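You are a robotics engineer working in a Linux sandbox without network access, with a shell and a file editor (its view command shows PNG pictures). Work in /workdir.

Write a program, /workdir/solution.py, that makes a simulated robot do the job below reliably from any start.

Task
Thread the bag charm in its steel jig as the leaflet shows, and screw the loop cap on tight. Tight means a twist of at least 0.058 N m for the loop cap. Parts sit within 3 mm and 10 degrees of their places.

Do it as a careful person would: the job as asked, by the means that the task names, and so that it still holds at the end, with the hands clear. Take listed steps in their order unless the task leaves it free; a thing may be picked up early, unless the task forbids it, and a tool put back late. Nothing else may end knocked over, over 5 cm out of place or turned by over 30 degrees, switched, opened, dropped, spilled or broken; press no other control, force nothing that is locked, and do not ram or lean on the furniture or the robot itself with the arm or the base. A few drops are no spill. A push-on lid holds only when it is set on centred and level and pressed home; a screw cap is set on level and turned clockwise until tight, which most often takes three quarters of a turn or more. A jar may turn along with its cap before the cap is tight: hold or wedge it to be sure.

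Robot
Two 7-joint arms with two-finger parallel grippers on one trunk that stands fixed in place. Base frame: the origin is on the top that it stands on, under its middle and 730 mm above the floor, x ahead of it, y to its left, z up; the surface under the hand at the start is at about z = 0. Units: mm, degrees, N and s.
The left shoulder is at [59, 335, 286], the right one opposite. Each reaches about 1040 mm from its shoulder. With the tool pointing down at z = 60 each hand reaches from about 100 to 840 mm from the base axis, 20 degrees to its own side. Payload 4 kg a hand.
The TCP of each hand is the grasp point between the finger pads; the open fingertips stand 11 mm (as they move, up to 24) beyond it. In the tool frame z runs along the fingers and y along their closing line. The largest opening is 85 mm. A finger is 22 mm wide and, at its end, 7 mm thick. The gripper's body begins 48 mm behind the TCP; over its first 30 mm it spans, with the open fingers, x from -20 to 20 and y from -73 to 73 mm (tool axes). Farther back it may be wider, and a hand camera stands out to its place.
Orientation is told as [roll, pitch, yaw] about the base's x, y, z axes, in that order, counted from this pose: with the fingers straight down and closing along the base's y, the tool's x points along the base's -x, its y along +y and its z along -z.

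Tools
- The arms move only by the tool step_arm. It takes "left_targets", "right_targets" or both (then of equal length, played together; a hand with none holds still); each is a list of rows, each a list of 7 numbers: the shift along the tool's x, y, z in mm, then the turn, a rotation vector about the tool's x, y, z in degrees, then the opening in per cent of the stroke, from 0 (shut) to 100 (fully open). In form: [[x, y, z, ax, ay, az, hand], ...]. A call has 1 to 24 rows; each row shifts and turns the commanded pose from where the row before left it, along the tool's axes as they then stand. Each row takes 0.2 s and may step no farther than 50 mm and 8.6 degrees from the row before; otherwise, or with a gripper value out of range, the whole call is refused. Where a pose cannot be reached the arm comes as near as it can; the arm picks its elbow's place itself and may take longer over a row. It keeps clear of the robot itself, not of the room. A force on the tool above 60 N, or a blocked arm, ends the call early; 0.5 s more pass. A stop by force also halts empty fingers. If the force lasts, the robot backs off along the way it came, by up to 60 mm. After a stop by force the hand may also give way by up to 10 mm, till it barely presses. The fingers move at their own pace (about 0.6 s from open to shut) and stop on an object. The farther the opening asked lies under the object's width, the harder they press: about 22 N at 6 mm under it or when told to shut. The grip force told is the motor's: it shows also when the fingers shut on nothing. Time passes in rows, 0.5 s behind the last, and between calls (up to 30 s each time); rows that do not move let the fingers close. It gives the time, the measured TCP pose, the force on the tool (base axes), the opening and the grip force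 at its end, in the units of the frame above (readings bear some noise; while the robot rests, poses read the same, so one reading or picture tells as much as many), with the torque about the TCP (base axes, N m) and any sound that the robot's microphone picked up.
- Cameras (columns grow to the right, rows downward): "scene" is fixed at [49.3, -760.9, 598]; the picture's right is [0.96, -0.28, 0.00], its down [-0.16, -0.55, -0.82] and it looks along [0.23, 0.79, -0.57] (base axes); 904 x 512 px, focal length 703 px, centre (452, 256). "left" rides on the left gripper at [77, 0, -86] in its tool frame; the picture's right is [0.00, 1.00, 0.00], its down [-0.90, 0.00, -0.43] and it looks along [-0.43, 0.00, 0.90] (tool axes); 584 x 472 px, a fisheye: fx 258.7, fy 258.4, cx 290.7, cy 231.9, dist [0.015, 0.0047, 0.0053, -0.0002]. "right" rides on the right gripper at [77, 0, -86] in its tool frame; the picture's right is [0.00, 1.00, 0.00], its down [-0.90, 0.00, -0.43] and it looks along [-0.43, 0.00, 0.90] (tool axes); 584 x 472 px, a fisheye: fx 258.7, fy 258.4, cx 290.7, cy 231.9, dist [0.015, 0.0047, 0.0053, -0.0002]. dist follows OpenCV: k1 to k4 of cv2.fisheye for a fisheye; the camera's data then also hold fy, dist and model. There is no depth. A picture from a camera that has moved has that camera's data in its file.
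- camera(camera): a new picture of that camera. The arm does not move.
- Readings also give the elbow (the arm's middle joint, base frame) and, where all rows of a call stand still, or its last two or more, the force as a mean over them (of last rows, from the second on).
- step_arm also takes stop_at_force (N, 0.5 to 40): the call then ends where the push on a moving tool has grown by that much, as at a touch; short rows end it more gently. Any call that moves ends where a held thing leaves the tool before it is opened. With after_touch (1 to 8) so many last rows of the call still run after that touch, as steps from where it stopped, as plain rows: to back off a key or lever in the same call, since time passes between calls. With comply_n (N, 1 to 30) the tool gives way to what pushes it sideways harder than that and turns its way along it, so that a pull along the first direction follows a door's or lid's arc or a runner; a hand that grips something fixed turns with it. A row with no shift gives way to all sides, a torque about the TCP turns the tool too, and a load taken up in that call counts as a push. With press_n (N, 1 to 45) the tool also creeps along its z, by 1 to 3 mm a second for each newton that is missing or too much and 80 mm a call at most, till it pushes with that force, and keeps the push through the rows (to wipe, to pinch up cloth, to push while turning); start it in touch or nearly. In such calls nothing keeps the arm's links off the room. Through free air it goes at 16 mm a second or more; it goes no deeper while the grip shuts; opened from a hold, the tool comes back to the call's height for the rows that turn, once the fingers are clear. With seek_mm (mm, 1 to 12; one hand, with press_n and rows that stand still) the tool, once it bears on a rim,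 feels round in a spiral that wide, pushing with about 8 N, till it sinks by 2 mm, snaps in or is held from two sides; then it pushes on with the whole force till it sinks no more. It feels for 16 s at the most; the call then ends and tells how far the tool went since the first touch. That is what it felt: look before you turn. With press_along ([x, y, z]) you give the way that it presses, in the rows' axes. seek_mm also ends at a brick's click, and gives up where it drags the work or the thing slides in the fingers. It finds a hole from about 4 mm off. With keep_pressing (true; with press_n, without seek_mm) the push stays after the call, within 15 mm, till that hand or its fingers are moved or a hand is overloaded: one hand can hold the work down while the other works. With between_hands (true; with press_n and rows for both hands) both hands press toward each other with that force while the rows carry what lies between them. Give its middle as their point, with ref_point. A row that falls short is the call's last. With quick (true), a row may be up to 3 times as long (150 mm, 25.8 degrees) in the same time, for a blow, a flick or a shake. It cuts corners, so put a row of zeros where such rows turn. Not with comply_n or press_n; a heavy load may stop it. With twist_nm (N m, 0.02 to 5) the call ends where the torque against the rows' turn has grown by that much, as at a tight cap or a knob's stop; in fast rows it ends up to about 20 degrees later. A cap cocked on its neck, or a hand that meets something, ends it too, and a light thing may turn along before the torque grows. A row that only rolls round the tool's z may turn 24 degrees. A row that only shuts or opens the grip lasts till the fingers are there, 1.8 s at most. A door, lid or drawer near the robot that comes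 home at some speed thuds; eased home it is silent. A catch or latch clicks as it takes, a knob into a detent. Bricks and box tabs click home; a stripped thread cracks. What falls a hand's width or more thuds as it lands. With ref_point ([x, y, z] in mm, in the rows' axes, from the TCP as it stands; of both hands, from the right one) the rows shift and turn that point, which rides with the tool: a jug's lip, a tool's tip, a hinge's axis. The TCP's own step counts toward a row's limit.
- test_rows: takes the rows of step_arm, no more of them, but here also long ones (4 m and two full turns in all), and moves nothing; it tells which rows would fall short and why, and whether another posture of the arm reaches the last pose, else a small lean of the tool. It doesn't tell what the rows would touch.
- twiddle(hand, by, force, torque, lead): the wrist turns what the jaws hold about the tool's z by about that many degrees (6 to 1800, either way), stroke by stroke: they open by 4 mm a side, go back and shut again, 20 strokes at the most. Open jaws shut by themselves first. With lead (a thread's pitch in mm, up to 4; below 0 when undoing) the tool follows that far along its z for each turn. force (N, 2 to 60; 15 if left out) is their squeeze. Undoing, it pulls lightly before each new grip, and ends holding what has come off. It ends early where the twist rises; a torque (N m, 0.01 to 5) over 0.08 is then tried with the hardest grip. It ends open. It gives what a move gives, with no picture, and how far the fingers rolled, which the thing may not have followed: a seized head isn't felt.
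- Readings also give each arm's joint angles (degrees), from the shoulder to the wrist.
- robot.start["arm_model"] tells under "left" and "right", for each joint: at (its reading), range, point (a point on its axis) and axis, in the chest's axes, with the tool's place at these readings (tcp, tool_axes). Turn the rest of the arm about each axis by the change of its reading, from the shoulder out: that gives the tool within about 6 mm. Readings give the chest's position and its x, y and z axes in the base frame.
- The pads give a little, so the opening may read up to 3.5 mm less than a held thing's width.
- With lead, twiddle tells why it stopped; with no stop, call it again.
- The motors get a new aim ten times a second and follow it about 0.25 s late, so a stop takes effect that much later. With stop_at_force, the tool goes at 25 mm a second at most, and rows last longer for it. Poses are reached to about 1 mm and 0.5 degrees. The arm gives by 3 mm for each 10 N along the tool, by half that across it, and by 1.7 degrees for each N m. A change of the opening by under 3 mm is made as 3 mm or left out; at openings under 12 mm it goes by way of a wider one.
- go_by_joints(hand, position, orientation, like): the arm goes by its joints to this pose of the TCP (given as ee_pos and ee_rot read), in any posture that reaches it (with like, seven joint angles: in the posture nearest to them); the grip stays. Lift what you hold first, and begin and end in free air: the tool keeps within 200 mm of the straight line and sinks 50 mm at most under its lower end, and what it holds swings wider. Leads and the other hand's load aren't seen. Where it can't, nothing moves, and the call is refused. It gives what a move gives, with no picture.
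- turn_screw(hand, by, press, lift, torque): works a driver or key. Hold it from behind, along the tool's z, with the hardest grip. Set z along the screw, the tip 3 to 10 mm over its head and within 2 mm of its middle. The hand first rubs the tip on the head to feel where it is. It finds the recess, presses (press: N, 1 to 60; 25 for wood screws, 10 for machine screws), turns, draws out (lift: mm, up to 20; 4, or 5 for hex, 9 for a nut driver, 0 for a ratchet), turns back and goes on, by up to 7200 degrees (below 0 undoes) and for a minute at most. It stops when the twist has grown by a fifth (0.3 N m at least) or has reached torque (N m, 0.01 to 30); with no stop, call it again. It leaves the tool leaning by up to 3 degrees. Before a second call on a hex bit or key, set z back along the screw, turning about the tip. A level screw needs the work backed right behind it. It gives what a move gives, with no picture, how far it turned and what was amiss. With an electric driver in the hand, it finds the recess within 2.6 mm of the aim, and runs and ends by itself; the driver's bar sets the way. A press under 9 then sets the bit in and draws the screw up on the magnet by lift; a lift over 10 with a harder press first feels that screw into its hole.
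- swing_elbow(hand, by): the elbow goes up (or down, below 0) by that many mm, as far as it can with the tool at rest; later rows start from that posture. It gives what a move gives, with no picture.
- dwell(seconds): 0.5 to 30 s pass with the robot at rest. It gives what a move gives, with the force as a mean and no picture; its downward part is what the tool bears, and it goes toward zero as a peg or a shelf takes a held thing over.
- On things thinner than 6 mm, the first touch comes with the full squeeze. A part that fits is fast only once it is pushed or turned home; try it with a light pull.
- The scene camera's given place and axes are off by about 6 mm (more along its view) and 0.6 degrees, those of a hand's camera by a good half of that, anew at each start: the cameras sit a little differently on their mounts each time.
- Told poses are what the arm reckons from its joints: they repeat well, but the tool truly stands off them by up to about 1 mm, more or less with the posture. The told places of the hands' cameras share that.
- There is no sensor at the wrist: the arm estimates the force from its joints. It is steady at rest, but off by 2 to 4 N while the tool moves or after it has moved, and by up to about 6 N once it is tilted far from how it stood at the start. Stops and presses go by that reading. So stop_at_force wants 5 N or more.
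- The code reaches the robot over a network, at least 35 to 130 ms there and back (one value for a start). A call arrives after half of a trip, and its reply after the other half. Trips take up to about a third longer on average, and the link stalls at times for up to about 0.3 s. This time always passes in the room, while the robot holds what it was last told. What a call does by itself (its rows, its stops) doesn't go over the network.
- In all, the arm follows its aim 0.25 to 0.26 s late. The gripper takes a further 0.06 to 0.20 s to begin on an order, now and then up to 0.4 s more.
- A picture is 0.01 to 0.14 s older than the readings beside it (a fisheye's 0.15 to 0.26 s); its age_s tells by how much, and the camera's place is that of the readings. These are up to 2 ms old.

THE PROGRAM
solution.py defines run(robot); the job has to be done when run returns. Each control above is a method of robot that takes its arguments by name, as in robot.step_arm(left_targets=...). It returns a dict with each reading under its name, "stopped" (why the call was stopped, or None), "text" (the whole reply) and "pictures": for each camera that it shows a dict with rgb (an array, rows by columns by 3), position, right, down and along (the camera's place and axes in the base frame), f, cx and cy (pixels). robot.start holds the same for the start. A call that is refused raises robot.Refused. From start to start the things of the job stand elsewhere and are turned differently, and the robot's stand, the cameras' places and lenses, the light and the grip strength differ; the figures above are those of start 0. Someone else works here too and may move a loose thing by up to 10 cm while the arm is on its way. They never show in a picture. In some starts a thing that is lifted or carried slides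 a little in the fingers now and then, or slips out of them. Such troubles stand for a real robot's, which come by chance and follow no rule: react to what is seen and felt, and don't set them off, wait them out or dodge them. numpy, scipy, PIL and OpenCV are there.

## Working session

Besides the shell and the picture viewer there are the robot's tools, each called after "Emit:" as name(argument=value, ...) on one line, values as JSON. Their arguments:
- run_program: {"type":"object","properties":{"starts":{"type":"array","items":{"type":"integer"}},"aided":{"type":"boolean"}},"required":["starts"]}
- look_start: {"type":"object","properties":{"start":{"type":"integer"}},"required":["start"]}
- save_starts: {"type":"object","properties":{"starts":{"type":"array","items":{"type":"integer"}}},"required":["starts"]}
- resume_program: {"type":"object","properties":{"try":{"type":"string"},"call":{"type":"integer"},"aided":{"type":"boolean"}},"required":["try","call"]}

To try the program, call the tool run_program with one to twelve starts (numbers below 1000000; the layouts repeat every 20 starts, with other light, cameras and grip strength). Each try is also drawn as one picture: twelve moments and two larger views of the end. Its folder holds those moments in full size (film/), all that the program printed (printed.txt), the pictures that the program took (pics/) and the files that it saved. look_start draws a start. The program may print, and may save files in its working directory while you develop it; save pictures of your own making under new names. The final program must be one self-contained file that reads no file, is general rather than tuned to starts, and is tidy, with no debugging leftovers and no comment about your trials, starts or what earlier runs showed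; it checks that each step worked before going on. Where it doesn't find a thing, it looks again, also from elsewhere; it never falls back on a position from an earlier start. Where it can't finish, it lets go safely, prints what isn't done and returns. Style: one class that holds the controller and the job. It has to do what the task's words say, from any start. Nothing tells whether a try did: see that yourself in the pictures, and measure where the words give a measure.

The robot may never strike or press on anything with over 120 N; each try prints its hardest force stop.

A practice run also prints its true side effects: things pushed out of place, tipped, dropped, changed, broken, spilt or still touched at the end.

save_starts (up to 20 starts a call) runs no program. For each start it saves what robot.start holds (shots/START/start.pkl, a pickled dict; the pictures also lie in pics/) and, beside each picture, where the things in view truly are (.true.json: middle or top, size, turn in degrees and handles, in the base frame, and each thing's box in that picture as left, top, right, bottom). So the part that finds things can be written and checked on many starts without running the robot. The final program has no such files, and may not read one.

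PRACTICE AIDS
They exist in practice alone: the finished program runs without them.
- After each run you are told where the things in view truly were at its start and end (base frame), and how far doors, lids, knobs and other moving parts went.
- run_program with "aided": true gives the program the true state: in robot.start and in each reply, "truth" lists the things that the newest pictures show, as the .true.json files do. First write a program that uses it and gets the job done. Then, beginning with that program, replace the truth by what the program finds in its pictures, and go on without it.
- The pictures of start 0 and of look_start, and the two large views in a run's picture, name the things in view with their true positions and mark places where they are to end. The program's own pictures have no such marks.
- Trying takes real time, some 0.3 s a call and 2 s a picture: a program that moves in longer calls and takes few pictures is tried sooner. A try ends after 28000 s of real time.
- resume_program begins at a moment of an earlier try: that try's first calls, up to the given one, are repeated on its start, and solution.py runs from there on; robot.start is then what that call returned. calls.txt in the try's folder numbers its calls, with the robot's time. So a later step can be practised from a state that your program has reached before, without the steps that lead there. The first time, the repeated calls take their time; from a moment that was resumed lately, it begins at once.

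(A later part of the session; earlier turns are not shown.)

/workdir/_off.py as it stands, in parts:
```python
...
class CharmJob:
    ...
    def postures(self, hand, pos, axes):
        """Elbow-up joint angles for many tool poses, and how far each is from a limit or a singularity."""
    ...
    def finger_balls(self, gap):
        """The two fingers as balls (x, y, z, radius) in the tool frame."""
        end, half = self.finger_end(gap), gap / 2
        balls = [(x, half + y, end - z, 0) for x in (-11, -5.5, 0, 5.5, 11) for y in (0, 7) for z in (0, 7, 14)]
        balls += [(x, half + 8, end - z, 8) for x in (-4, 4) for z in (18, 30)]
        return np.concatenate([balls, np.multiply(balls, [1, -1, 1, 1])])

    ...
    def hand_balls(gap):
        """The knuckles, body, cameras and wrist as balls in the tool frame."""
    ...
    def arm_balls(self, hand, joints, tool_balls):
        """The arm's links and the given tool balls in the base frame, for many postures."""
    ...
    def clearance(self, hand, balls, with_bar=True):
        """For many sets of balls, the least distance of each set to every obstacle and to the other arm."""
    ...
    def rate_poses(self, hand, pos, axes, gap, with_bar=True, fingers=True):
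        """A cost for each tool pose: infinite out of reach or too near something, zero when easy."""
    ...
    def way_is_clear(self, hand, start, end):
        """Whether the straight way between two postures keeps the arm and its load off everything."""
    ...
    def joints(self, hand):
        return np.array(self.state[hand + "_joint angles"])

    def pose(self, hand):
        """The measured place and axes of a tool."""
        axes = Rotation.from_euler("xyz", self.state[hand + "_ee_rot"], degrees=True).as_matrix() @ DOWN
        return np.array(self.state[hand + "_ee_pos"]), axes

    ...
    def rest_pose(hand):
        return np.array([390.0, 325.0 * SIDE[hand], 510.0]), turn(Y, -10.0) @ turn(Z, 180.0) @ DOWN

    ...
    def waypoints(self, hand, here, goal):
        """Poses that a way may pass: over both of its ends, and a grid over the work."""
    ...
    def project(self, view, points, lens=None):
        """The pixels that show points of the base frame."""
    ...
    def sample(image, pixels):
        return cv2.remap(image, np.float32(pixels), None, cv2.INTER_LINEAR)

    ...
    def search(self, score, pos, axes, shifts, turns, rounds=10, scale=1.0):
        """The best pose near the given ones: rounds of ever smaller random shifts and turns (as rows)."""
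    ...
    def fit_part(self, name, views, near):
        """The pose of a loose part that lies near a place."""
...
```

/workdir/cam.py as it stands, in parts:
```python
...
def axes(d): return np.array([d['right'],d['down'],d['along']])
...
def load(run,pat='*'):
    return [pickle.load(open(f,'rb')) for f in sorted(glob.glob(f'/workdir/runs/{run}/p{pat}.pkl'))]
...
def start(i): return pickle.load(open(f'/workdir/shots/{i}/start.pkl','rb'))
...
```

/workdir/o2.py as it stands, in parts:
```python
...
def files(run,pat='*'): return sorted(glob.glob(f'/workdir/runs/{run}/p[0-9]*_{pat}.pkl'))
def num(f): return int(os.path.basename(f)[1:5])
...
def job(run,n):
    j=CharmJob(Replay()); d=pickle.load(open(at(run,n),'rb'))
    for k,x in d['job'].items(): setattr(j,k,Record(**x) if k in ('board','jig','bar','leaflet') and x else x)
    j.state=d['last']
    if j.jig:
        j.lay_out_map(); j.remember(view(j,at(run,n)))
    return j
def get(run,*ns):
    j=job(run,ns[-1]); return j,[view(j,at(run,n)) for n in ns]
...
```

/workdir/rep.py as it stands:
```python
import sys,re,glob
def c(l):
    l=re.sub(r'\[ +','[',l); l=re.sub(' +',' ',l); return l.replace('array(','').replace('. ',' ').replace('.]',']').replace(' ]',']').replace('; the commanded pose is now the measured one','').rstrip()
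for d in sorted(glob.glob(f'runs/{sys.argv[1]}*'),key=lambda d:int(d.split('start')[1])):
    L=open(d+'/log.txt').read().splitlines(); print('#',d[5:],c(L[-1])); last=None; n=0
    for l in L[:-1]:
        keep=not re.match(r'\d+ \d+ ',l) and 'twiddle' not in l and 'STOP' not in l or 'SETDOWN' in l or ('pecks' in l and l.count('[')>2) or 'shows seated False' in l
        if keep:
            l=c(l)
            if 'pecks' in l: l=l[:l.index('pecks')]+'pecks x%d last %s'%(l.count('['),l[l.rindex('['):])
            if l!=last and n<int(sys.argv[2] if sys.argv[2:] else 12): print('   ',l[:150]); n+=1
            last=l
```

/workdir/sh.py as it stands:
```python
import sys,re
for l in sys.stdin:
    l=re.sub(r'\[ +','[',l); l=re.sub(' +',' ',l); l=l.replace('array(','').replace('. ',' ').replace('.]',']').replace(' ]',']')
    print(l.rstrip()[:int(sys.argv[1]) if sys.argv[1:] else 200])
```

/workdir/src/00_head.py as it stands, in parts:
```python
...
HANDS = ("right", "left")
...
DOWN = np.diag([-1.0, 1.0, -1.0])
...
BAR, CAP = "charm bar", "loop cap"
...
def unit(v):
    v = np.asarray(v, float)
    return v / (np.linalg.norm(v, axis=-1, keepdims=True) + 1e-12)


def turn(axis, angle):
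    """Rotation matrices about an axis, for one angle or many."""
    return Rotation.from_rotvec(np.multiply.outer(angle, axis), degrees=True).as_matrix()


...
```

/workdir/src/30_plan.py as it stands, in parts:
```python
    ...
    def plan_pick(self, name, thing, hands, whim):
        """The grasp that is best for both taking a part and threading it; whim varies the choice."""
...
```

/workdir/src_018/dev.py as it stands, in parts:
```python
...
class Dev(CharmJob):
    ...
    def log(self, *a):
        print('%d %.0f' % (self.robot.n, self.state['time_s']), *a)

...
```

Emit:
run_program(starts=[1,3,4,5,7,8,10,11,12,13], aided=true)

```text
start 1: the program ran to its end; ended at 1357 s after 519 calls; force stops 0; side effects: none; picture: runs/019_start1/film.png
truly, at the start (base frame, mm): charm bar middle [328.0, 116.0, 72.0], turned -90.0 degrees; wooden bead middle [92.0, 93.0, 8.0], turned -48.0 degrees; aluminium cube middle [186.0, 226.0, 7.0], turned 134.0 degrees; copper cube middle [266.0, 168.0, 16.0], turned -124.0 degrees; brass cube middle [92.0, -27.0, 7.0], turned 78.0 degrees; pink bead middle [56.0, -226.0, 5.0], turned 33.0 degrees; teal bead middle [45.0, 117.0, 8.0], turned -112.0 degrees; loop cap middle [292.0, 69.0, 16.0], turned -68.0 degrees; leaflet middle [499.0, -6.0, 133.0], turned -90.0 degrees; beading jig middle [236.0, -9.0, 23.0], turned -90.0 degrees; black work board middle [256.0, -9.0, 12.0], turned -90.0 degrees; purple bead middle [194.0, -104.0, 17.0], turned -90.0 degrees; white bead middle [256.0, -164.0, 14.0], turned -90.0 degrees
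truly, at the end (base frame, mm): charm bar middle [237.0, -9.0, 84.0], turned -90.0 degrees; wooden bead middle [237.0, -8.0, 65.0], turned -91.0 degrees; aluminium cube middle [237.0, -9.0, 80.0], turned -180.0 degrees; copper cube middle [237.0, -9.0, 94.0], turned 0.0 degrees; brass cube middle [237.0, -9.0, 108.0], turned -91.0 degrees; pink bead middle [237.0, -9.0, 120.0], turned -157.0 degrees; teal bead middle [-19.0, 216.0, 9.0], turned -162.0 degrees; loop cap middle [292.0, 69.0, 16.0], turned -68.0 degrees

start 3: the program ran to its end; ended at 793 s after 354 calls; force stops 0; side effects: charm loop is still touched; picture: runs/019_start3/film.png
truly, at the start (base frame, mm): charm bar middle [428.0, 116.0, 72.0], turned -90.0 degrees; wooden bead middle [173.0, -9.0, 8.0], turned 91.0 degrees; aluminium cube middle [298.0, -209.0, 7.0], turned -114.0 degrees; copper cube middle [107.0, -132.0, 7.0], turned -104.0 degrees; brass cube middle [201.0, 71.0, 7.0], turned 153.0 degrees; pink bead middle [393.0, -193.0, 14.0], turned 89.0 degrees; teal bead middle [270.0, 229.0, 8.0], turned -62.0 degrees; loop cap middle [441.0, 63.0, 16.0], turned -165.0 degrees; white bead middle [356.0, -164.0, 14.0], turned -90.0 degrees; leaflet middle [609.0, 8.0, 133.0], turned -96.0 degrees; purple bead middle [294.0, -104.0, 17.0], turned -90.0 degrees; beading jig middle [336.0, -9.0, 23.0], turned -90.0 degrees; black work board middle [356.0, -9.0, 12.0], turned -90.0 degrees; blue cloth middle [451.0, -468.0, 16.0], its own corners [[498.0, -569.0, 5.0], [446.0, -472.0, 1.0], [360.0, -358.0, 1.0], [518.0, -488.0, 1.0]], 26% lying open
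truly, at the end (base frame, mm): charm bar middle [336.0, -9.0, 84.0], turned -90.0 degrees; wooden bead middle [336.0, -9.0, 65.0], turned 72.0 degrees; aluminium cube middle [336.0, -9.0, 80.0], turned -1.0 degrees; copper cube middle [336.0, -9.0, 94.0], turned 0.0 degrees; brass cube middle [336.0, -8.0, 108.0], turned 90.0 degrees; pink bead middle [336.0, -9.0, 120.0], turned -167.0 degrees; teal bead middle [336.0, -10.0, 132.0], turned -66.0 degrees; loop cap middle [335.0, -10.0, 187.0], turned -32.0 degrees; beading jig middle [336.0, -9.0, 23.0], turned -90.0 degrees; black work board middle [356.0, -9.0, 12.0], turned -90.0 degrees; purple bead middle [294.0, -104.0, 17.0], turned -90.0 degrees; white bead middle [356.0, -164.0, 14.0], turned -90.0 degrees; leaflet middle [609.0, 8.0, 133.0], turned -96.0 degrees

start 4: the program ran to its end; ended at 904 s after 396 calls; force stops 0; side effects: charm loop is still touched; picture: runs/019_start4/film.png
truly, at the start (base frame, mm): charm bar middle [428.0, 116.0, 72.0], turned -90.0 degrees; wooden bead middle [237.0, 174.0, 9.0], turned 36.0 degrees; aluminium cube middle [274.0, -69.0, 16.0], turned 166.0 degrees; copper cube middle [204.0, -92.0, 7.0], turned 75.0 degrees; brass cube middle [233.0, 131.0, 7.0], turned -170.0 degrees; pink bead middle [334.0, 99.0, 14.0], turned -172.0 degrees; teal bead middle [508.0, -173.0, 8.0], turned 96.0 degrees; loop cap middle [384.0, -127.0, 16.0], turned -80.0 degrees; white bead middle [356.0, -164.0, 14.0], turned -90.0 degrees; leaflet middle [622.0, 15.0, 133.0], turned -89.0 degrees; blue cloth middle [451.0, -468.0, 16.0], its own corners [[498.0, -569.0, 5.0], [446.0, -472.0, 1.0], [360.0, -358.0, 1.0], [518.0, -488.0, 1.0]],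 26% lying open; purple bead middle [294.0, -104.0, 17.0], turned -90.0 degrees; beading jig middle [336.0, -9.0, 23.0], turned -90.0 degrees; black work board middle [356.0, -9.0, 12.0], turned -90.0 degrees
truly, at the end (base frame, mm): charm bar middle [335.0, -9.0, 84.0], turned -90.0 degrees; wooden bead middle [335.0, -8.0, 65.0], turned -131.0 degrees; aluminium cube middle [334.0, -8.0, 80.0], turned -92.0 degrees; copper cube middle [335.0, -9.0, 94.0], turned 88.0 degrees; brass cube middle [334.0, -9.0, 108.0], turned -90.0 degrees; pink bead middle [334.0, -9.0, 120.0], turned 22.0 degrees; teal bead middle [333.0, -9.0, 132.0], turned 94.0 degrees; loop cap middle [337.0, -9.0, 187.0], turned -39.0 degrees; beading jig middle [336.0, -9.0, 23.0], turned -90.0 degrees; black work board middle [356.0, -9.0, 12.0], turned -90.0 degrees; purple bead middle [294.0, -104.0, 17.0], turned -90.0 degrees; white bead middle [356.0, -164.0, 14.0], turned -90.0 degrees; leaflet middle [622.0, 15.0, 133.0], turned -89.0 degrees

start 5: the program ran to its end; ended at 988 s after 395 calls; force stops 0; side effects: bead teal on the floor; picture: runs/019_start5/film.png
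truly, at the start (base frame, mm): charm bar middle [378.0, 166.0, 72.0], turned -90.0 degrees; wooden bead middle [158.0, -22.0, 8.0], turned 124.0 degrees; aluminium cube middle [252.0, 293.0, 7.0], turned 41.0 degrees; copper cube middle [373.0, 43.0, 16.0], turned -136.0 degrees; brass cube middle [385.0, -132.0, 16.0], turned -63.0 degrees; pink bead middle [103.0, 198.0, 5.0], turned 16.0 degrees; teal bead middle [109.0, 61.0, 8.0], turned -22.0 degrees; loop cap middle [205.0, -166.0, 7.0], turned 92.0 degrees; leaflet middle [569.0, 30.0, 133.0], turned -91.0 degrees; beading jig middle [286.0, 41.0, 23.0], turned -90.0 degrees; white bead middle [306.0, -114.0, 14.0], turned -90.0 degrees; black work board middle [306.0, 41.0, 12.0], turned -90.0 degrees; purple bead middle [244.0, -54.0, 17.0], turned -90.0 degrees
truly, at the end (base frame, mm): charm bar middle [288.0, 41.0, 84.0], turned -90.0 degrees; wooden bead middle [287.0, 42.0, 65.0], turned -171.0 degrees; aluminium cube middle [288.0, 41.0, 80.0], turned 0.0 degrees; copper cube middle [289.0, 41.0, 94.0], turned 0.0 degrees; brass cube middle [289.0, 41.0, 108.0], turned 90.0 degrees; pink bead middle [290.0, 41.0, 120.0], turned 39.0 degrees; teal bead middle [-242.0, 246.0, -721.0], turned 160.0 degrees; loop cap middle [205.0, -166.0, 7.0], turned 92.0 degrees

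start 7: the program ran to its end; ended at 1134 s after 530 calls; force stops 0; side effects: charm loop is still touched; picture: runs/019_start7/film.png
truly, at the start (base frame, mm): charm bar middle [278.0, 166.0, 72.0], turned -90.0 degrees; wooden bead middle [311.0, -201.0, 8.0], turned 72.0 degrees; aluminium cube middle [81.0, 77.0, 7.0], turned -117.0 degrees; copper cube middle [103.0, -91.0, 16.0], turned 70.0 degrees; brass cube middle [119.0, 42.0, 16.0], turned -58.0 degrees; pink bead middle [132.0, 260.0, 5.0], turned 98.0 degrees; teal bead middle [284.0, -106.0, 17.0], turned -141.0 degrees; loop cap middle [274.0, 74.0, 16.0], turned -1.0 degrees; leaflet middle [451.0, 75.0, 133.0], turned -85.0 degrees; white bead middle [206.0, -114.0, 14.0], turned -90.0 degrees; beading jig middle [186.0, 41.0, 23.0], turned -90.0 degrees; black work board middle [206.0, 41.0, 12.0], turned -90.0 degrees; purple bead middle [144.0, -54.0, 17.0], turned -90.0 degrees
truly, at the end (base frame, mm): charm bar middle [188.0, 41.0, 84.0], turned -90.0 degrees; wooden bead middle [188.0, 41.0, 65.0], turned 104.0 degrees; aluminium cube middle [188.0, 41.0, 80.0], turned -179.0 degrees; copper cube middle [188.0, 41.0, 94.0], turned -179.0 degrees; brass cube middle [189.0, 41.0, 108.0], turned 0.0 degrees; pink bead middle [189.0, 41.0, 120.0], turned -103.0 degrees; teal bead middle [190.0, 40.0, 132.0], turned -85.0 degrees; loop cap middle [186.0, 43.0, 189.0], turned -44.0 degrees; beading jig middle [186.0, 41.0, 23.0], turned -90.0 degrees; black work board middle [206.0, 41.0, 12.0], turned -90.0 degrees; purple bead middle [144.0, -54.0, 17.0], turned -90.0 degrees; white bead middle [206.0, -114.0, 14.0], turned -90.0 degrees; leaflet middle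 [453.0, 77.0, 133.0], turned -86.0 degrees

start 8: the program ran to its end; ended at 1022 s after 467 calls; force stops 0; side effects: charm loop is still touched; picture: runs/019_start8/film.png
truly, at the start (base frame, mm): charm bar middle [278.0, 166.0, 72.0], turned -90.0 degrees; wooden bead middle [101.0, 51.0, 17.0], turned -49.0 degrees; aluminium cube middle [145.0, 246.0, 7.0], turned 135.0 degrees; copper cube middle [34.0, 92.0, 7.0], turned -156.0 degrees; brass cube middle [161.0, -215.0, 7.0], turned 44.0 degrees; pink bead middle [196.0, 257.0, 5.0], turned -108.0 degrees; teal bead middle [125.0, 159.0, 17.0], turned 103.0 degrees; loop cap middle [64.0, -173.0, 7.0], turned -19.0 degrees; leaflet middle [453.0, 49.0, 133.0], turned -83.0 degrees; black work board middle [206.0, 41.0, 12.0], turned -90.0 degrees; beading jig middle [186.0, 41.0, 23.0], turned -90.0 degrees; white bead middle [206.0, -114.0, 14.0], turned -90.0 degrees; purple bead middle [144.0, -54.0, 17.0], turned -90.0 degrees
truly, at the end (base frame, mm): charm bar middle [186.0, 41.0, 84.0], turned -90.0 degrees; wooden bead middle [186.0, 41.0, 65.0], turned -178.0 degrees; aluminium cube middle [186.0, 42.0, 80.0], turned 0.0 degrees; copper cube middle [186.0, 41.0, 94.0], turned 90.0 degrees; brass cube middle [186.0, 41.0, 108.0], turned 1.0 degrees; pink bead middle [186.0, 41.0, 120.0], turned -150.0 degrees; teal bead middle [185.0, 41.0, 132.0], turned -20.0 degrees; loop cap middle [187.0, 41.0, 187.0], turned -32.0 degrees; beading jig middle [186.0, 41.0, 23.0], turned -90.0 degrees; black work board middle [206.0, 41.0, 12.0], turned -90.0 degrees; purple bead middle [144.0, -54.0, 17.0], turned -90.0 degrees; white bead middle [206.0, -114.0,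 14.0], turned -90.0 degrees; leaflet middle [453.0, 49.0, 133.0], turned -83.0 degrees

start 10: the program ran to its end; ended at 1321 s after 566 calls; force stops 0; side effects: charm loop is still touched; picture: runs/019_start10/film.png
truly, at the start (base frame, mm): charm bar middle [428.0, 166.0, 72.0], turned -90.0 degrees; wooden bead middle [452.0, 51.0, 17.0], turned 93.0 degrees; aluminium cube middle [215.0, 130.0, 7.0], turned -50.0 degrees; copper cube middle [244.0, -187.0, 7.0], turned -119.0 degrees; brass cube middle [424.0, -119.0, 16.0], turned -55.0 degrees; pink bead middle [414.0, -8.0, 14.0], turned 60.0 degrees; teal bead middle [374.0, 160.0, 17.0], turned -46.0 degrees; loop cap middle [260.0, 194.0, 16.0], turned -17.0 degrees; white bead middle [356.0, -114.0, 14.0], turned -90.0 degrees; leaflet middle [605.0, 47.0, 133.0], turned -97.0 degrees; purple bead middle [294.0, -54.0, 17.0], turned -90.0 degrees; beading jig middle [336.0, 41.0, 23.0], turned -90.0 degrees; black work board middle [356.0, 41.0, 12.0], turned -90.0 degrees; blue cloth middle [451.0, -418.0, 16.0], its own corners [[498.0, -519.0, 5.0], [446.0, -422.0, 1.0], [360.0, -308.0, 1.0], [518.0, -438.0, 1.0]], 26% lying open
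truly, at the end (base frame, mm): charm bar middle [336.0, 41.0, 84.0], turned -90.0 degrees; wooden bead middle [337.0, 42.0, 65.0], turned 54.0 degrees; aluminium cube middle [336.0, 42.0, 80.0], turned -179.0 degrees; copper cube middle [336.0, 41.0, 94.0], turned 90.0 degrees; brass cube middle [337.0, 41.0, 108.0], turned 88.0 degrees; pink bead middle [337.0, 42.0, 120.0], turned -15.0 degrees; teal bead middle [336.0, 41.0, 132.0], turned -85.0 degrees; loop cap middle [336.0, 41.0, 187.0], turned -27.0 degrees; beading jig middle [336.0, 41.0, 23.0], turned -90.0 degrees; black work board middle [356.0, 41.0, 12.0], turned -90.0 degrees; purple bead middle [294.0, -54.0, 17.0], turned -90.0 degrees; white bead middle [356.0, -114.0, 14.0], turned -90.0 degrees; leaflet middle [605.0, 47.0, 133.0], turned -97.0 degrees

start 11: the program ran to its end; ended at 751 s after 354 calls; force stops 0; side effects: charm loop is still touched; picture: runs/019_start11/film.png
truly, at the start (base frame, mm): charm bar middle [378.0, 166.0, 72.0], turned -90.0 degrees; wooden bead middle [365.0, -79.0, 17.0], turned -83.0 degrees; aluminium cube middle [112.0, 171.0, 7.0], turned -143.0 degrees; copper cube middle [275.0, 210.0, 16.0], turned -94.0 degrees; brass cube middle [360.0, 79.0, 16.0], turned 172.0 degrees; pink bead middle [387.0, 33.0, 14.0], turned -140.0 degrees; teal bead middle [362.0, -35.0, 17.0], turned 57.0 degrees; loop cap middle [174.0, 146.0, 7.0], turned -117.0 degrees; leaflet middle [549.0, 33.0, 133.0], turned -85.0 degrees; white bead middle [306.0, -114.0, 14.0], turned -90.0 degrees; beading jig middle [286.0, 41.0, 23.0], turned -90.0 degrees; purple bead middle [244.0, -54.0, 17.0], turned -90.0 degrees; black work board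 middle [306.0, 41.0, 12.0], turned -90.0 degrees; blue cloth middle [401.0, -418.0, 16.0], its own corners [[448.0, -519.0, 5.0], [396.0, -422.0, 1.0], [310.0, -308.0, 1.0], [468.0, -438.0, 1.0]], 26% lying open
truly, at the end (base frame, mm): charm bar middle [286.0, 41.0, 84.0], turned -90.0 degrees; wooden bead middle [286.0, 40.0, 65.0], turned -138.0 degrees; aluminium cube middle [286.0, 41.0, 80.0], turned -180.0 degrees; copper cube middle [286.0, 42.0, 94.0], turned 90.0 degrees; brass cube middle [286.0, 42.0, 108.0], turned 1.0 degrees; pink bead middle [287.0, 41.0, 120.0], turned 1.0 degrees; teal bead middle [287.0, 41.0, 132.0], turned -87.0 degrees; loop cap middle [286.0, 42.0, 187.0], turned -36.0 degrees; beading jig middle [286.0, 41.0, 23.0], turned -90.0 degrees; black work board middle [306.0, 41.0, 12.0], turned -90.0 degrees; purple bead middle [244.0, -54.0, 17.0], turned -90.0 degrees; white bead middle [306.0, -114.0, 14.0], turned -90.0 degrees; leaflet middle [549.0, 33.0, 133.0], turned -85.0 degrees

start 12: the program ran to its end; ended at 714 s after 326 calls; force stops 0; side effects: charm loop is still touched; picture: runs/019_start12/film.png
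truly, at the start (base frame, mm): charm bar middle [328.0, 216.0, 72.0], turned -90.0 degrees; wooden bead middle [221.0, -150.0, 8.0], turned 11.0 degrees; aluminium cube middle [156.0, 116.0, 16.0], turned -170.0 degrees; copper cube middle [223.0, -97.0, 16.0], turned -98.0 degrees; brass cube middle [315.0, 18.0, 16.0], turned -179.0 degrees; pink bead middle [156.0, 215.0, 14.0], turned 16.0 degrees; teal bead middle [216.0, 246.0, 17.0], turned -56.0 degrees; loop cap middle [325.0, -115.0, 7.0], turned 12.0 degrees; leaflet middle [502.0, 134.0, 133.0], turned -96.0 degrees; beading jig middle [236.0, 91.0, 23.0], turned -90.0 degrees; black work board middle [256.0, 91.0, 12.0], turned -90.0 degrees; white bead middle [256.0, -64.0, 14.0], turned -90.0 degrees; purple bead middle [194.0, -4.0, 17.0], turned -90.0 degrees
truly, at the end (base frame, mm): charm bar middle [236.0, 91.0, 84.0], turned -90.0 degrees; wooden bead middle [236.0, 92.0, 65.0], turned 19.0 degrees; aluminium cube middle [236.0, 91.0, 80.0], turned -90.0 degrees; copper cube middle [235.0, 91.0, 94.0], turned 180.0 degrees; brass cube middle [236.0, 91.0, 108.0], turned 90.0 degrees; pink bead middle [235.0, 92.0, 120.0], turned 64.0 degrees; teal bead middle [235.0, 91.0, 132.0], turned -31.0 degrees; loop cap middle [236.0, 91.0, 188.0], turned 131.0 degrees; beading jig middle [236.0, 91.0, 23.0], turned -90.0 degrees; black work board middle [256.0, 91.0, 12.0], turned -90.0 degrees; purple bead middle [194.0, -4.0, 17.0], turned -90.0 degrees; white bead middle [256.0, -64.0, 14.0], turned -90.0 degrees; leaflet middle [502.0, 134.0, 133.0], turned -96.0 degrees

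start 13: the program ran to its end; ended at 816 s after 374 calls; force stops 0; side effects: charm loop is still touched; picture: runs/019_start13/film.png
truly, at the start (base frame, mm): charm bar middle [378.0, 66.0, 72.0], turned -90.0 degrees; wooden bead middle [362.0, 178.0, 8.0], turned -64.0 degrees; aluminium cube middle [281.0, 149.0, 7.0], turned 35.0 degrees; copper cube middle [170.0, -158.0, 7.0], turned 2.0 degrees; brass cube middle [348.0, -145.0, 16.0], turned 74.0 degrees; pink bead middle [423.0, -243.0, 9.0], turned -68.0 degrees; teal bead middle [344.0, 43.0, 17.0], turned -158.0 degrees; loop cap middle [199.0, 106.0, 16.0], turned -139.0 degrees; leaflet middle [580.0, -75.0, 133.0], turned -90.0 degrees; white bead middle [306.0, -214.0, 14.0], turned -90.0 degrees; black work board middle [306.0, -59.0, 12.0], turned -90.0 degrees; beading jig middle [286.0, -59.0, 23.0], turned -90.0 degrees; purple bead middle [244.0, -154.0, 17.0], turned -90.0 degrees; blue cloth middle [401.0, -519.0, 16.0], its own corners [[448.0, -619.0, 5.0], [396.0, -522.0, 1.0], [310.0, -408.0, 1.0], [468.0, -538.0, 1.0]], 26% lying open
truly, at the end (base frame, mm): charm bar middle [286.0, -59.0, 84.0], turned -90.0 degrees; wooden bead middle [286.0, -58.0, 65.0], turned 86.0 degrees; aluminium cube middle [287.0, -59.0, 80.0], turned 175.0 degrees; copper cube middle [286.0, -60.0, 94.0], turned -91.0 degrees; brass cube middle [286.0, -58.0, 108.0], turned -1.0 degrees; pink bead middle [286.0, -59.0, 120.0], turned -168.0 degrees; teal bead middle [286.0, -59.0, 132.0], turned -99.0 degrees; loop cap middle [284.0, -59.0, 187.0], turned -44.0 degrees; beading jig middle [286.0, -59.0, 23.0], turned -90.0 degrees; black work board middle [306.0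, -59.0, 12.0], turned -90.0 degrees; purple bead middle [244.0, -154.0, 17.0], turned -90.0 degrees; white bead middle [306.0, -214.0, 14.0], turned -90.0 degrees; leaflet middle [580.0, -75.0, 133.0], turned -90.0 degrees
```

```bash
cd /workdir; python3 rep.py 019 40 | grep -v '^ *\(File\|~\|\^\|self\.\|try\|super\|Traceback\)' ; grep -A14 Traceback runs/019_start3/log.txt | tail -3; for s in 1 5; do sed -n '/== teal/,$p' runs/019_start$s/log.txt | head -24 | python3 sh.py 160; done
```

```text
# 019_start1 519 1357 END cpu 78
    teal bead: no clear way for the left arm
    423 1045 pecks x5 last [-2.2 0.3 -9.7]
     HEARD 425 thud
    429 1056 shows seated False col 0.00 [231.6 -13.6 132.5] m 0.83 tilt 0 yaw -1 err [250.6 -229.6 123.5] T yaw -162 tilt 114
    432 1060 shows seated False col 0.00 [235.9 -15.3 132.5] m 0.77 tilt 0 yaw 1 err [254.9 -231.3 123.5] T yaw -162 tilt 114
    435 1065 shows seated False col 0.00 [231.6 -4.1 132.5] m 0.85 tilt 0 yaw 0 err [250.6 -220.1 123.5] T yaw -162 tilt 114
    teal bead: it is not on the bar
    Not done: the teal bead is nowhere to be seen On the bar: wooden bead, aluminium cube, copper cube, brass cube, pink bead.
# 019_start3 354 793 END cpu 40
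    128 296 SETDOWN ([188., -149., 7]), 'T yaw 160 tilt 90') [0.5 0 -0.9]
    TypeError: Dev.feel_in() got an unexpected keyword argument 'first'
# 019_start4 396 904 END cpu 45
     HEARD 78 thud
    wooden bead: the right arm was stopped on its way (stopped (right hand): the held thing left the tool)
    84 199 shows seated False col 0.08 [335.3 -6.4 65] m 0.43 tilt 0 yaw 1 err [-107.7 12.6 47] T yaw 130 tilt 145
    87 213 shows seated False col 0.08 [335.8 -14.3 64.9] m 0.21 tilt 0 yaw -1 err [-107.2 4.7 46.9] T yaw 130 tilt 145
    90 221 shows seated False col 0.06 [335.6 -6.3 64.9] m 0.44 tilt 0 yaw -2 err [-107.4 12.7 46.9] T yaw 130 tilt 145
    wooden bead: it is not on the bar
    TypeError: Dev.feel_in() got an unexpected keyword argument 'first'
# 019_start5 395 988 END cpu 46
    296 658 pecks x4 last [-1.9 0.4 -10]
     HEARD 300 thud, thud
    302 666 shows seated False col 0.00 [281.9 47.2 132.4] m 1.02 tilt 0 yaw -5 err [523.9 -198.8 853.4] T yaw 160 tilt 35
    305 681 shows seated False col 0.00 [286.1 38.1 132.5] m 1.04 tilt 0 yaw 0 err [528.1 -207.9 853.5] T yaw 160 tilt 35
    308 686 shows seated False col 0.00 [282.3 34.6 132.4] m 1.05 tilt 0 yaw -1 err [524.3 -211.4 853.4] T yaw 160 tilt 35
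    teal bead: it is not on the bar
    Not done: the teal bead is nowhere to be seen On the bar: wooden bead, aluminium cube, copper cube, brass cube, pink bead.
# 019_start7 530 1134 END cpu 90
    aluminium cube: no clear way for the left arm
    289 613 SETDOWN ([38., 117., 7]), 'T yaw -59 tilt 0') [-0.1 -0.1 -1]
    brass cube: no clear way for the left arm
    TypeError: Dev.feel_in() got an unexpected keyword argument 'first'
# 019_start8 467 1022 END cpu 65
    copper cube: no clear way for the left arm
    442 957 SETDOWN ([39., -173., 7]), 'T yaw 90 tilt 90') [0.1 0 -1]
    TypeError: Dev.feel_in() got an unexpected keyword argument 'first'
# 019_start10 564 1321 END cpu 66
    brass cube: the right arm was stopped on its way (stopped (right hand): the held thing left the tool)
    202 433 shows seated False col 0.00 [331 36.6 107] m 1.15 tilt 0 yaw 2 err [-93 135.6 91] T yaw -36 tilt 0
    205 440 shows seated False col 0.00 [331.5 42.8 108.1] m 0.50 tilt 0 yaw 1 err [-92.5 141.8 92.1] T yaw -36 tilt 0
    208 448 shows seated False col 0.00 [336.5 45.5 108] m 0.58 tilt 0 yaw -5 err [-87.5 144.5 92] T yaw -36 tilt 0
    brass cube: it is not on the bar
     HEARD 357 thud
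    361 792 shows seated False col 0.00 [330.6 46 132.4] m 1.04 tilt 0 yaw -2 err [-143.4 -147 124.4] T yaw 71 tilt 0
    364 799 shows seated False col 0.00 [336 41.4 132.6] m 0.30 tilt 0 yaw -1 err [-138 -151.6 124.6] T yaw 71 tilt 0
    367 805 shows seated False col 0.00 [331.9 38.3 132.5] m 1.00 tilt 0 yaw 0 err [-142.1 -154.7 124.5] T yaw 71 tilt 0
    teal bead: it is not on the bar
    loop cap: the left arm was stopped on its way (stopped (left hand): the held thing left the tool)
    490 1124 shows seated False col 0.00 [336.8 40.4 150] m 0.36 tilt 0 yaw 112 err [148.8 -199.6 143] T yaw -6 tilt 0
    493 1137 shows seated False col 0.00 [335.8 40.2 150] m -0.03 tilt 0 yaw -7 err [147.8 -199.8 143] T yaw -6 tilt 0
    496 1143 shows seated False col 0.00 [329.4 36 150.3] m 1.05 tilt 0 yaw -133 err [141.4 -204 143.3] T yaw -6 tilt 0
    loop cap: it is not on the bar
    TypeError: Dev.feel_in() got an unexpected keyword argument 'first'
# 019_start11 354 751 END cpu 44
    323 682 SETDOWN ([139., 152., 7]), 'T yaw 90 tilt 90') [-0 0.1 -1]
    TypeError: Dev.feel_in() got an unexpected keyword argument 'first'
# 019_start12 325 714 END cpu 39
    TypeError: Dev.feel_in() got an unexpected keyword argument 'first'
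# 019_start13 374 816 END cpu 45
    120 299 SETDOWN ([283., 197., 7]), 'T yaw -91 tilt 90') [-0 -0 -1]
    347 758 SETDOWN ([177., 199., 7]), 'T yaw -72 tilt 0') [-0.8 0.1 -0.5]
    TypeError: Dev.feel_in() got an unexpected keyword argument 'first'
    ~~~~~~~~~~~~^^^^^^^^^^^^^^^
  File "solution.py", line 1243, in advance
    self.deliver(hand, name, held)
278 655 == teal bead
292 684 fit teal bead [282, 285, 292] [44.9 117.3 7.5] m 2.53 tilt 0 yaw -6 err [-0.1 0.3 -0.5] T yaw -112 tilt 0
292 684 shows locate True col 0.83
292 684 plan 2.8 left seat [2.9 0 19.9] z [-0.2 0.2 -1] gap 33.0 1.0s
teal bead: no clear way for the left arm
342 828 fit teal bead [333, 336, 342] [44.8 117.5 7.5] m 2.51 tilt 0 yaw -2 err [-0.2 0.5 -0.5] T yaw -112 tilt 0
342 828 shows locate True col 0.87
342 828 plan 3.6 left seat [2.9 0 19.9] z [-0.2 0.2 -1] gap 33.0 0.9s
teal bead: no clear way for the left arm
teal bead: no clear way for the left arm
391 980 fit teal bead [387, 391] [44.6 117.6 7.5] m 2.39 tilt 0 yaw 141 err [-0.4 0.6 -0.5] T yaw -112 tilt 0
391 980 shows locate True col 0.80
391 980 plan 4.1 left seat [5.3 0 20.3] z [-0.5 0.1 -0.9] gap 33.0 0.8s
393 993 plan 0.4 right seat [1.1 0 19.2] z [0 -0.1 -1] gap 33.0 0.9s
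397 1001 hover [44.5 116.7 7.5] m 2.20 tilt 0 yaw 141 err [-0.5 -0.3 -0.5] T yaw -112 tilt 0
408 1016 bar tip [0.3 -0.2] m 1.33 jig [235.9 -9.3] 0.2 1.47 [236 -9 84] T yaw -90 tilt 0
408 1016 held [1 -0 18.9] -> [-2.3 -0 23.6] turn [-0.6 1.5 -0.7] m 2.56 true [1.4 -0.6 18.9] T yaw -82 tilt 0
423 1045 pecks [0.1 0.2 -4.5] [0.8 -1.1 -4.6] [-0.2 1.2 -4.5] [-0.9 -0.8 -4.7] [-2.2 0.3 -9.7]
 HEARD 425 thud
429 1056 shows seated False col 0.00 [231.6 -13.6 132.5] m 0.83 tilt 0 yaw -1 err [250.6 -229.6 123.5] T yaw -162 tilt 114
432 1060 shows seated False col 0.00 [235.9 -15.3 132.5] m 0.77 tilt 0 yaw 1 err [254.9 -231.3 123.5] T yaw -162 tilt 114
435 1065 shows seated False col 0.00 [231.6 -4.1 132.5] m 0.85 tilt 0 yaw 0 err [250.6 -220.1 123.5] T yaw -162 tilt 114
teal bead: it is not on the bar
Not done: the teal bead is nowhere to be seen On the bar: wooden bead, aluminium cube, copper cube, brass cube, pink bead.
258 584 == teal bead
268 601 fit teal bead [262, 265, 268] [109.2 60.6 7.5] m 2.45 tilt 180 yaw 153 err [0.2 -0.4 -0.5] T yaw -22 tilt 0
268 601 shows locate True col 0.74
268 601 plan 1.6 left seat [2.9 0 19.9] z [-0.3 0.1 -1] gap 33.0 1.1s
273 619 hover [108.7 60.6 7.5] m 2.11 tilt 180 yaw 153 err [-0.3 -0.4 -0.5] T yaw -22 tilt 0
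284 637 bar tip [-1.3 0] m 1.24 jig [286.5 41] 0.3 1.25 [286 41 84] T yaw -90 tilt 0
284 637 held [2.9 0 19.8] -> [-0.1 -0 23.2] turn [0.9 1.1 -0.3] m 2.54 true [2.5 -0.2 19.4] T yaw 176 tilt 0
296 658 pecks [-0.5 -0.5 -2.8] [0.4 -0.8 -2.9] [0.5 0.8 -2.8] [-1.9 0.4 -10]
 HEARD 300 thud, thud
302 666 shows seated False col 0.00 [281.9 47.2 132.4] m 1.02 tilt 0 yaw -5 err [523.9 -198.8 853.4] T yaw 160 tilt 35
305 681 shows seated False col 0.00 [286.1 38.1 132.5] m 1.04 tilt 0 yaw 0 err [528.1 -207.9 853.5] T yaw 160 tilt 35
308 686 shows seated False col 0.00 [282.3 34.6 132.4] m 1.05 tilt 0 yaw -1 err [524.3 -211.4 853.4] T yaw 160 tilt 35
teal bead: it is not on the bar
Not done: the teal bead is nowhere to be seen On the bar: wooden bead, aluminium cube, copper cube, brass cube, pink bead.
395 988 END cpu 46
```

```bash
cd /workdir && sed -n '/== teal/,$p' runs/019_start10/log.txt | sed -n '2,9p'| python3 sh.py 160; grep -h "held" runs/019_start*/log.txt | python3 -c "
import sys,re,numpy as np
for l in sys.stdin:
    a=[np.array(x.split(),float) for x in re.findall(r'\[(.*?)\]',l)]
    if len(a)>3 and (np.linalg.norm(a[0]-a[1])>1.5 or np.linalg.norm(a[0]-a[3])>2.2): print(l.strip())" | python3 sh.py; for s in 7 8; do grep -B3 "no clear" runs/019_start$s/log.txt | grep -v shows| python3 sh.py 130; done; sed -n '/== alum/,/== copp/p' runs/019_start7/log.txt | grep -v "shows\|pink"| python3 sh.py 130; sed -n '/== alum/,/== copp/p' runs/019_start8/log.txt | grep -v "shows\|pink"| python3 sh.py 130
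```

```text
337 755 fit teal bead [330, 334, 337] [373.6 160.6 16.5] m 2.57 tilt 0 yaw 122 err [-0.4 0.6 -0.5] T yaw -46 tilt 0
337 755 shows locate True col 0.91
337 755 plan 0.1 left seat [0 0 18] z [0 0 -1] gap 33.0 1.0s
341 764 hover [373.7 160.7 16.5] m 2.32 tilt 0 yaw 122 err [-0.3 0.7 -0.5] T yaw -46 tilt 0
352 778 bar tip [0.2 0.8] m 1.35 jig [335.4 41.6] 0.3 1.56 [336 41 84] T yaw -90 tilt 0
352 778 held [0.3 0 17.7] -> [0.5 -0 25.7] turn [1.7 1.4 1.1] m 2.62 true [5.5 0.7 18.3] T yaw -2 tilt 7
355 785 pecks [-0 0.5 -8.7]
 HEARD 357 thud
408 1016 held [1 -0 18.9] -> [-2.3 -0 23.6] turn [-0.6 1.5 -0.7] m 2.56 true [1.4 -0.6 18.9] T yaw -82 tilt 0
316 709 held [-0.2 -0 20.1] -> [-0 -0 16.1] turn [-0 0.1 -0] m 1.75 true [-0.2 -0.6 14.8] T yaw -16 tilt 1
352 778 held [0.3 0 17.7] -> [0.5 -0 25.7] turn [1.7 1.4 1.1] m 2.62 true [5.5 0.7 18.3] T yaw -2 tilt 7
83 210 held [-0.4 0 17.3] -> [-0.6 -0 19.7] turn [2.2 2.1 9.4] m 2.14 true [-0.1 0.6 17.1] T yaw 85 tilt 0
273 616 held [7 0 15.8] -> [6.8 0 15.6] turn [-0 -1.2 -0] m 1.88 true [6.2 -0.1 18] T yaw -171 tilt 2
87 204 held [-0.4 -0 17.2] -> [-3.2 -0 20.8] turn [3 2.8 1.3] m 2.33 true [0.2 0.5 17.5] T yaw 72 tilt 1
355 822 held [1.9 -0 18.8] -> [-0.6 0 22.6] turn [0.4 0.8 -1.1] m 2.59 true [2.5 0.2 18.5] T yaw 97 tilt 0
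284 637 held [2.9 0 19.8] -> [-0.1 -0 23.2] turn [0.9 1.1 -0.3] m 2.54 true [2.5 -0.2 19.4] T yaw 176 tilt 0
490 1048 held [-0.1 0 17.5] -> [-4.3 -0 22.9] turn [0.7 2.3 1.1] m 2.43 true [0.3 0.9 17.8] T yaw -84 tilt 1
138 294 fit pink bead [126, 130, 138] [62.2 98.6 8.1] m 1.04 tilt 0 yaw 90 err [-69.8 -161.4 3.1] T yaw 98 tilt 0
138 294 plan 4.0 left seat [-1.6 0 19.6] z [0.1 0.1 -1] gap 30.0 0.2s
aluminium cube: no clear way for the left arm
aluminium cube: no clear way for the left arm
--
306 647 fit loop cap [296, 300, 306] [37.1 117.4 7] m 1.28 tilt 2 yaw -72 err [-237 37.4 -9] T yaw -1 tilt 90
306 647 plan inf 0.2s
brass cube: no clear way for the left arm
--
373 813 fit loop cap [362, 366, 373] [37.6 118.4 7] m 1.28 tilt 6 yaw 51 err [-236.5 38.4 -9] T yaw -1 tilt 90
373 813 plan inf 0.2s
brass cube: no clear way for the left arm
202 441 fit copper cube [192, 197, 202] [33.7 92.2 7] m 1.84 tilt 180 yaw -157 err [-0.3 0.2 0] T yaw -156 tilt 0
202 441 plan 17.8 left seat [-7.1 0 20.1] z [-0.8 -0.3 -0.6] gap 30.0 0.4s
copper cube: no clear way for the left arm
221 485 fit copper cube [208, 211, 221] [33.7 91.7 7] m 1.90 tilt 180 yaw -68 err [-0.3 -0.3 0] T yaw -156 tilt 0
221 485 plan 17.6 left seat [-7.1 0 20.1] z [-0.8 -0.3 -0.6] gap 30.0 0.2s
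copper cube: no clear way for the left arm
94 186 == aluminium cube
107 222 fit aluminium cube [100, 104, 107] [81.9 76.9 7] m 1.91 tilt 0 yaw -118 err [0.9 -0.1 0] T yaw -117 tilt 0
107 222 plan inf 0.2s
109 236 plan inf 0.2s
138 294 fit aluminium cube [126, 130, 138] [62.3 98.4 7] m 1.57 tilt 0 yaw 135 err [0.3 0.4 0] T yaw -135 tilt 0
138 294 plan 4.0 left seat [-1.6 0 19.6] z [0.1 0.1 -1] gap 30.0 0.2s
aluminium cube: no clear way for the left arm
aluminium cube: no clear way for the left arm
163 348 fit aluminium cube [155, 163] [62.4 98.1 7] m 1.67 tilt 0 yaw 46 err [0.4 0.1 0] T yaw -135 tilt 0
163 348 plan 5.2 left seat [-1.6 0 19.6] z [0.1 0.1 -1] gap 30.0 0.4s
169 369 plan 1.4 right seat [1.6 0 19.6] z [-0.1 -0.1 -1] gap 30.0 0.4s
174 376 hover [62.4 98.7 7] m 1.90 tilt 0 yaw 45 err [0.4 0.7 0] T yaw -135 tilt 0
186 391 bar tip [1.9 -0.3] m 1.05 jig [185.8 41.8] 0.2 1.47 [186 41 84] T yaw -90 tilt 0
186 391 held [1.4 -0 19.3] -> [1.4 0 19.2] turn [-0 -1.3 0] m 1.83 true [0.9 0.6 19.3] T yaw 180 tilt 0
189 398 pecks [-0.2 0 -9.1]
195 416 == copper cube
100 208 == aluminium cube
113 232 fit aluminium cube [105, 109, 113] [144.5 245.6 7] m 1.14 tilt 0 yaw 134 err [-0.5 -0.4 0] T yaw 135 tilt 0
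113 232 plan inf 0.4s
115 246 plan inf 0.1s
136 292 fit aluminium cube [130, 133, 136] [144.6 266.4 7] m 1.26 tilt 0 yaw 134 err [-0.4 0.4 0] T yaw 135 tilt 0
136 292 plan 4.3 left seat [5.7 0 20.7] z [-0.3 0.4 -0.9] gap 30.0 0.2s
138 303 plan 1.7 right seat [3.4 0 20.4] z [-0.2 0.2 -1] gap 30.0 0.4s
142 312 hover [145.6 265.3 7] m 1.50 tilt 0 yaw 134 err [0.6 -0.7 0] T yaw 135 tilt 0
153 333 bar tip [-0.6 0.4] m 1.17 jig [186.8 40.9] -0.1 1.47 [186 41 84] T yaw -90 tilt 0
153 333 held [3.2 -0 19.8] -> [2.5 -0 19.4] turn [0 -0.3 0] m 2.12 true [2.8 0.8 20] T yaw 1 tilt 0
156 340 pecks [-0.4 0.3 -10.1]
162 351 == copper cube
```

```bash
cd /workdir && cat > t_way.py <<'E'
from o2 import *
import re
for run,name,ns,near in (('019_start1','teal bead',[282,285,292],[44.9,117.3,7.5]),('019_start7','aluminium cube',[126,130,138],[62.3,98.4,7]),('019_start8','copper cube',[192,197,202],[33.7,92.2,7])):
    j,vs=get(run,*ns); th=j.fit_part(name,vs,np.array(near)); h='left'
    g=j.plan_pick(name,th,[h],0); print(run,g.cost,g.axes[:,2],g.axes[:,0],'at',j.pose(h)[0],j.pose(h)[1][:,2],j.joints(h).round())
    for goal in ((g.pos-30*g.axes[:,2],g.axes),j.rest_pose(h)):
        stops=[j.aim[h],goal]+j.waypoints(h,j.aim[h],goal)
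        q,e=j.postures(h,[p for p,_ in stops],[a for _,a in stops]); q[0]=j.joints(h)
        ok=np.where(e>0)[0]
        print(' goal',q[1].round(),'n',len(ok),'from here',[int(k) for k in ok if k and j.way_is_clear(h,q[0],q[k])],'to goal',[int(k) for k in ok if k!=1 and j.way_is_clear(h,q[k],q[1])])
    tool=np.concatenate([j.hand_balls(85),j.finger_balls(85)[::3]])
    for k in (2,3,5,7):
        room=j.clearance(h,j.arm_balls(h,np.linspace(q[0],q[k],12),tool)); ends=np.minimum(room[0],room[-1]); bad=(room<np.minimum(np.minimum(.6*ends,ends-1),20)).any(0)
        print('  ',k,stops[k][0],e[k].round(),q[k].round(),np.where(bad)[0],room[:,bad].T.round())
E
python3 t_way.py; python3 -c "
import pickle;print(pickle.load(open('/workdir/shots/0/start.pkl','rb'))['arm_model']['left']['range'])"
```

```text
019_start1 3.3381880264401205 [-0.15  0.21 -0.97] [ 0.56 -0.79 -0.26] at [ 14.  105.5  49.7] [ 0.46 -0.03 -0.89] [130.  34.  -2. 137.  43.  34. 132.]
 goal [ 83.  28.   0. 135. -14.  31. -15.] n 35 from here [2, 3, 5] to goal [21, 22, 23, 24]
 goal [  1.  -3.  -0.  72.   0. 100.  -1.] n 30 from here [2, 3, 5] to goal [13, 14, 15, 16, 17, 18, 19, 20, 21, 22, 23, 24, 25, 26, 27, 28, 29, 30, 31, 32, 33, 34]
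   2 [ -8.88 106.94  94.12] 0.0 [135.  26.   0. 133.  30.  44. 143.] [] []
   3 [ 13.97 105.41  90.  ] 4.0 [131.  26.   0. 135.  34.  41. 143.] [] []
   5 [ 13.97 105.41 150.  ] 4.0 [131.  16.   0. 131.  27.  53. 153.] [] []
   7 [ 13.97 105.41 210.  ] 4.0 [131.   8.   0. 126.  24.  66. 159.] [4] [[29. 23. 18. 14. 10.  8.  8.  8. 10. 14. 18. 23.]]
019_start7 6.321418467865973 [-0.09  0.09 -0.99] [-0.7   0.71  0.12] at [31.3 88.1 49.9] [ 0.44 -0.04 -0.89] [126.  33.   0. 137.  46.  32. 135.]
 goal [ 83.  24.   0. 139. -12.  22. 153.] n 40 from here [2, 3] to goal [22, 23]
 goal [  1.  -3.  -0.  72.   0. 100.  -1.] n 35 from here [2, 3] to goal [13, 14, 15, 16, 17, 18, 19, 20, 21, 23, 24, 25, 26, 27, 28, 29, 30, 31, 32, 33]
   2 [ 8.88 90.09 94.83] 5.0 [130.  26.   0. 133.  33.  42. 146.] [] []
   3 [31.17 88.19 90.  ] 9.0 [126.  26.   0. 135.  37.  39. 145.] [] []
   5 [ 31.17  88.19 150.  ] 9.0 [126.  16.   0. 132.  29.  51. 156.] [4] [[ 7.  4.  2.  0. -1. -1. -1. -0.  1.  2.  4.  7.]]
   7 [ 31.17  88.19 210.  ] 6.0 [126.   8.   0. 126.  25.  63. 163.] [0 1 4] [[  9.   7.   5.  12.  17.  21.  32.  46.  60.  74.  88. 102.]
 [  9.   4.   1.   8.   7.  16.  29.  44.  58.  73.  87. 101.]
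 [  7.   1.  -4.  -8. -10. -11. -10.  -9.  -7.  -3.   1.   7.]]
019_start8 17.750291766803727 [-0.75 -0.32 -0.57] [-0.53 -0.23  0.82] at [  7.  103.7 101.8] [ 0.27 -0.09 -0.96] [122.  17.  -3. 140.  33.  32.  92.]
 goal [  27.   56.    0.  139.  -60.   47. -165.] n 37 from here [2, 3, 4, 5, 6, 7] to goal [21]
 goal [  1.  -3.  -0.  72.   0. 100.  -1.] n 34 from here [2, 3, 4, 5, 6, 7] to goal [12, 13, 14, 15, 16, 17, 18, 19, 20, 23, 24, 25, 26, 27, 28, 29, 30, 31, 32]
   2 [ -7.05 108.15 149.74] 7.0 [128.   9.   0. 135.  23.  44. 101.] [] []
   3 [-34.54 116.38  90.  ] 3.0 [114.  16.   0. 142.   0.  22. 134.] [] []
   5 [-34.54 116.38 150.  ] 9.0 [114.   5.   0. 136.   0.  39. 134.] [] []
   7 [-34.54 116.38 210.  ] 16.0 [114.  -3.  -0. 129.   0.  54. 134.] [] []
[[-175.0, 175.0], [-126.0, 126.0], [-175.0, 175.0], [2.0, 145.0], [-175.0, 175.0], [-117.0, 117.0], [-175.0, 175.0]]
```

```bash
cd /workdir && cat > t_bf.py <<'E'
from o2 import *
for run in sorted(glob.glob('runs/019_*'))+['runs/018_start2','runs/018_start6','runs/018_start9']:
    run=run[5:]; fs=files(run); j=job(run,num(fs[15])); j.state=pickle.load(open(fs[1],'rb'))['last']; j.bar=None
    out=[]
    for h in HANDS:
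        for tilt in (35,45,-35,-45):
            A=np.array([turn(Y,float(tilt))@turn(Z,r)@DOWN for r in (0.,180.)])
            c=sum(j.rate_poses(h,j.jig.pos+z*Z-20*A[:,:,2],A,20,with_bar=False)/2 for z in (76,115))
            out.append('%4.1f'%c.min())
        out.append('|')
    print(run,j.jig.pos[:2].round(),*out)
E
python3 t_bf.py
```

```text
019_start1 [235.  -8.]  0.0  0.0  0.3  inf |  0.0  0.0  0.2  inf |
019_start10 [336.  42.]  0.0  0.0  0.0  0.0 |  0.0  0.0  0.3  0.7 |
019_start11 [286.  42.]  0.0  0.0  0.0  0.1 |  0.0  0.0  0.5  0.9 |
019_start12 [236.  92.]  0.0  0.1  0.0  0.6 |  0.0  0.1  inf  inf |
019_start13 [286. -59.]  0.0  0.0  1.0  1.4 |  0.0  0.0  0.0  0.0 |
019_start3 [335.  -9.]  0.0  0.0  0.0  0.1 |  0.0  0.0  0.0  0.0 |
019_start4 [336.  -9.]  0.0  0.0  0.0  0.1 |  0.0  0.0  0.0  0.0 |
019_start5 [286.  41.]  0.0  0.0  0.0  0.1 |  0.0  0.0  0.5  0.9 |
019_start7 [185.  42.]  0.0  0.0  inf  inf |  0.0  0.0  inf  inf |
019_start8 [185.  41.]  0.0  0.0  inf  inf |  0.0  0.0  inf  inf |
018_start2 [285.  92.]  0.0  0.0  0.0  0.0 |  0.0  0.0  inf  inf |
018_start6 [236.  41.]  0.0  0.0  0.1  inf |  0.0  0.0  0.6  inf |
018_start9 [185. -59.]  0.0  0.0  inf  inf |  0.0  0.0  inf  inf |
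```

```bash
cd /workdir && cat > stat.py.txt <<'E'
import re,glob,collections,sys
S=collections.defaultdict(list);F=collections.defaultdict(list)
for d in glob.glob(f'runs/{sys.argv[1]}_start*'):
    n='bar'
    for l in open(d+'/log.txt'):
        if '==' in l: n=l.split()[3]
        m=re.search(r'shows seated True col (\S+) .* m (\S+)',l)
        if m: F[n,'seated'].append(float(m[2])); F[n,'seatcol'].append(float(m[1]))
        m=re.search(r'shows locate True col (\S+)',l)
        if m: F[n,'col'].append(float(m[1]))
        m=re.search(r' (held|hover|bar tip) .*? m (\S+)',l)
        if m: F[n,m[1]].append(float(m[2]))
        m=re.search(r'fit (\w+) \w+ .* m (\S+) .*err \[(.*?)\]',l)
        if m: F[m[1],'fit' if max(abs(float(x)) for x in m[3].split())<14 else 'false'].append(float(m[2]))
for n in sorted({k[0] for k in F}): print(n[:5],*['%s %.2f-%.2f'%(k[1],min(F[k]),max(F[k])) for k in sorted(F) if k[0]==n],sep=' | ')
E
python3 stat.py.txt 019; cat > t_tag.py <<'E'
from o2 import *
ims=[]
for n in (616,620):
    j,(v,)=get('018_start10',n); T=v.T[BAR]; print(v.T['wooden bead']['centre'],v.T['teal bead']['centre'])
    w=np.array(v.T['wooden bead']['centre']); a=unit(np.array(v.T['teal bead']['centre'])-w); foot=w-44*a
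    s=unit(np.cross(a,v.eye-w))
    g=foot+np.arange(-5,55,.1)[None,:,None]*a+np.arange(-18,18,.1)[:,None,None]*s
    im=j.sample(v.rgb,j.project(v,g))
    for k in range(0,55,5): cv2.line(im,(50+k*10,0),(50+k*10,25),(0,255,0))
    ims.append(im)
cv2.imwrite('v.png',np.hstack(ims))
E
python3 t_tag.py
```

```text
[378.0, 127.0, 18.0] [375.0, 196.0, 18.0]
[378.0, 127.0, 18.0] [375.0, 196.0, 18.0]Traceback (most recent call last):
  File "/workdir/stat.py.txt", line 6, in <module>
    if '==' in l: n=l.split()[3]
                    ~~~~~~~~~^^^
IndexError: list index out of range
```

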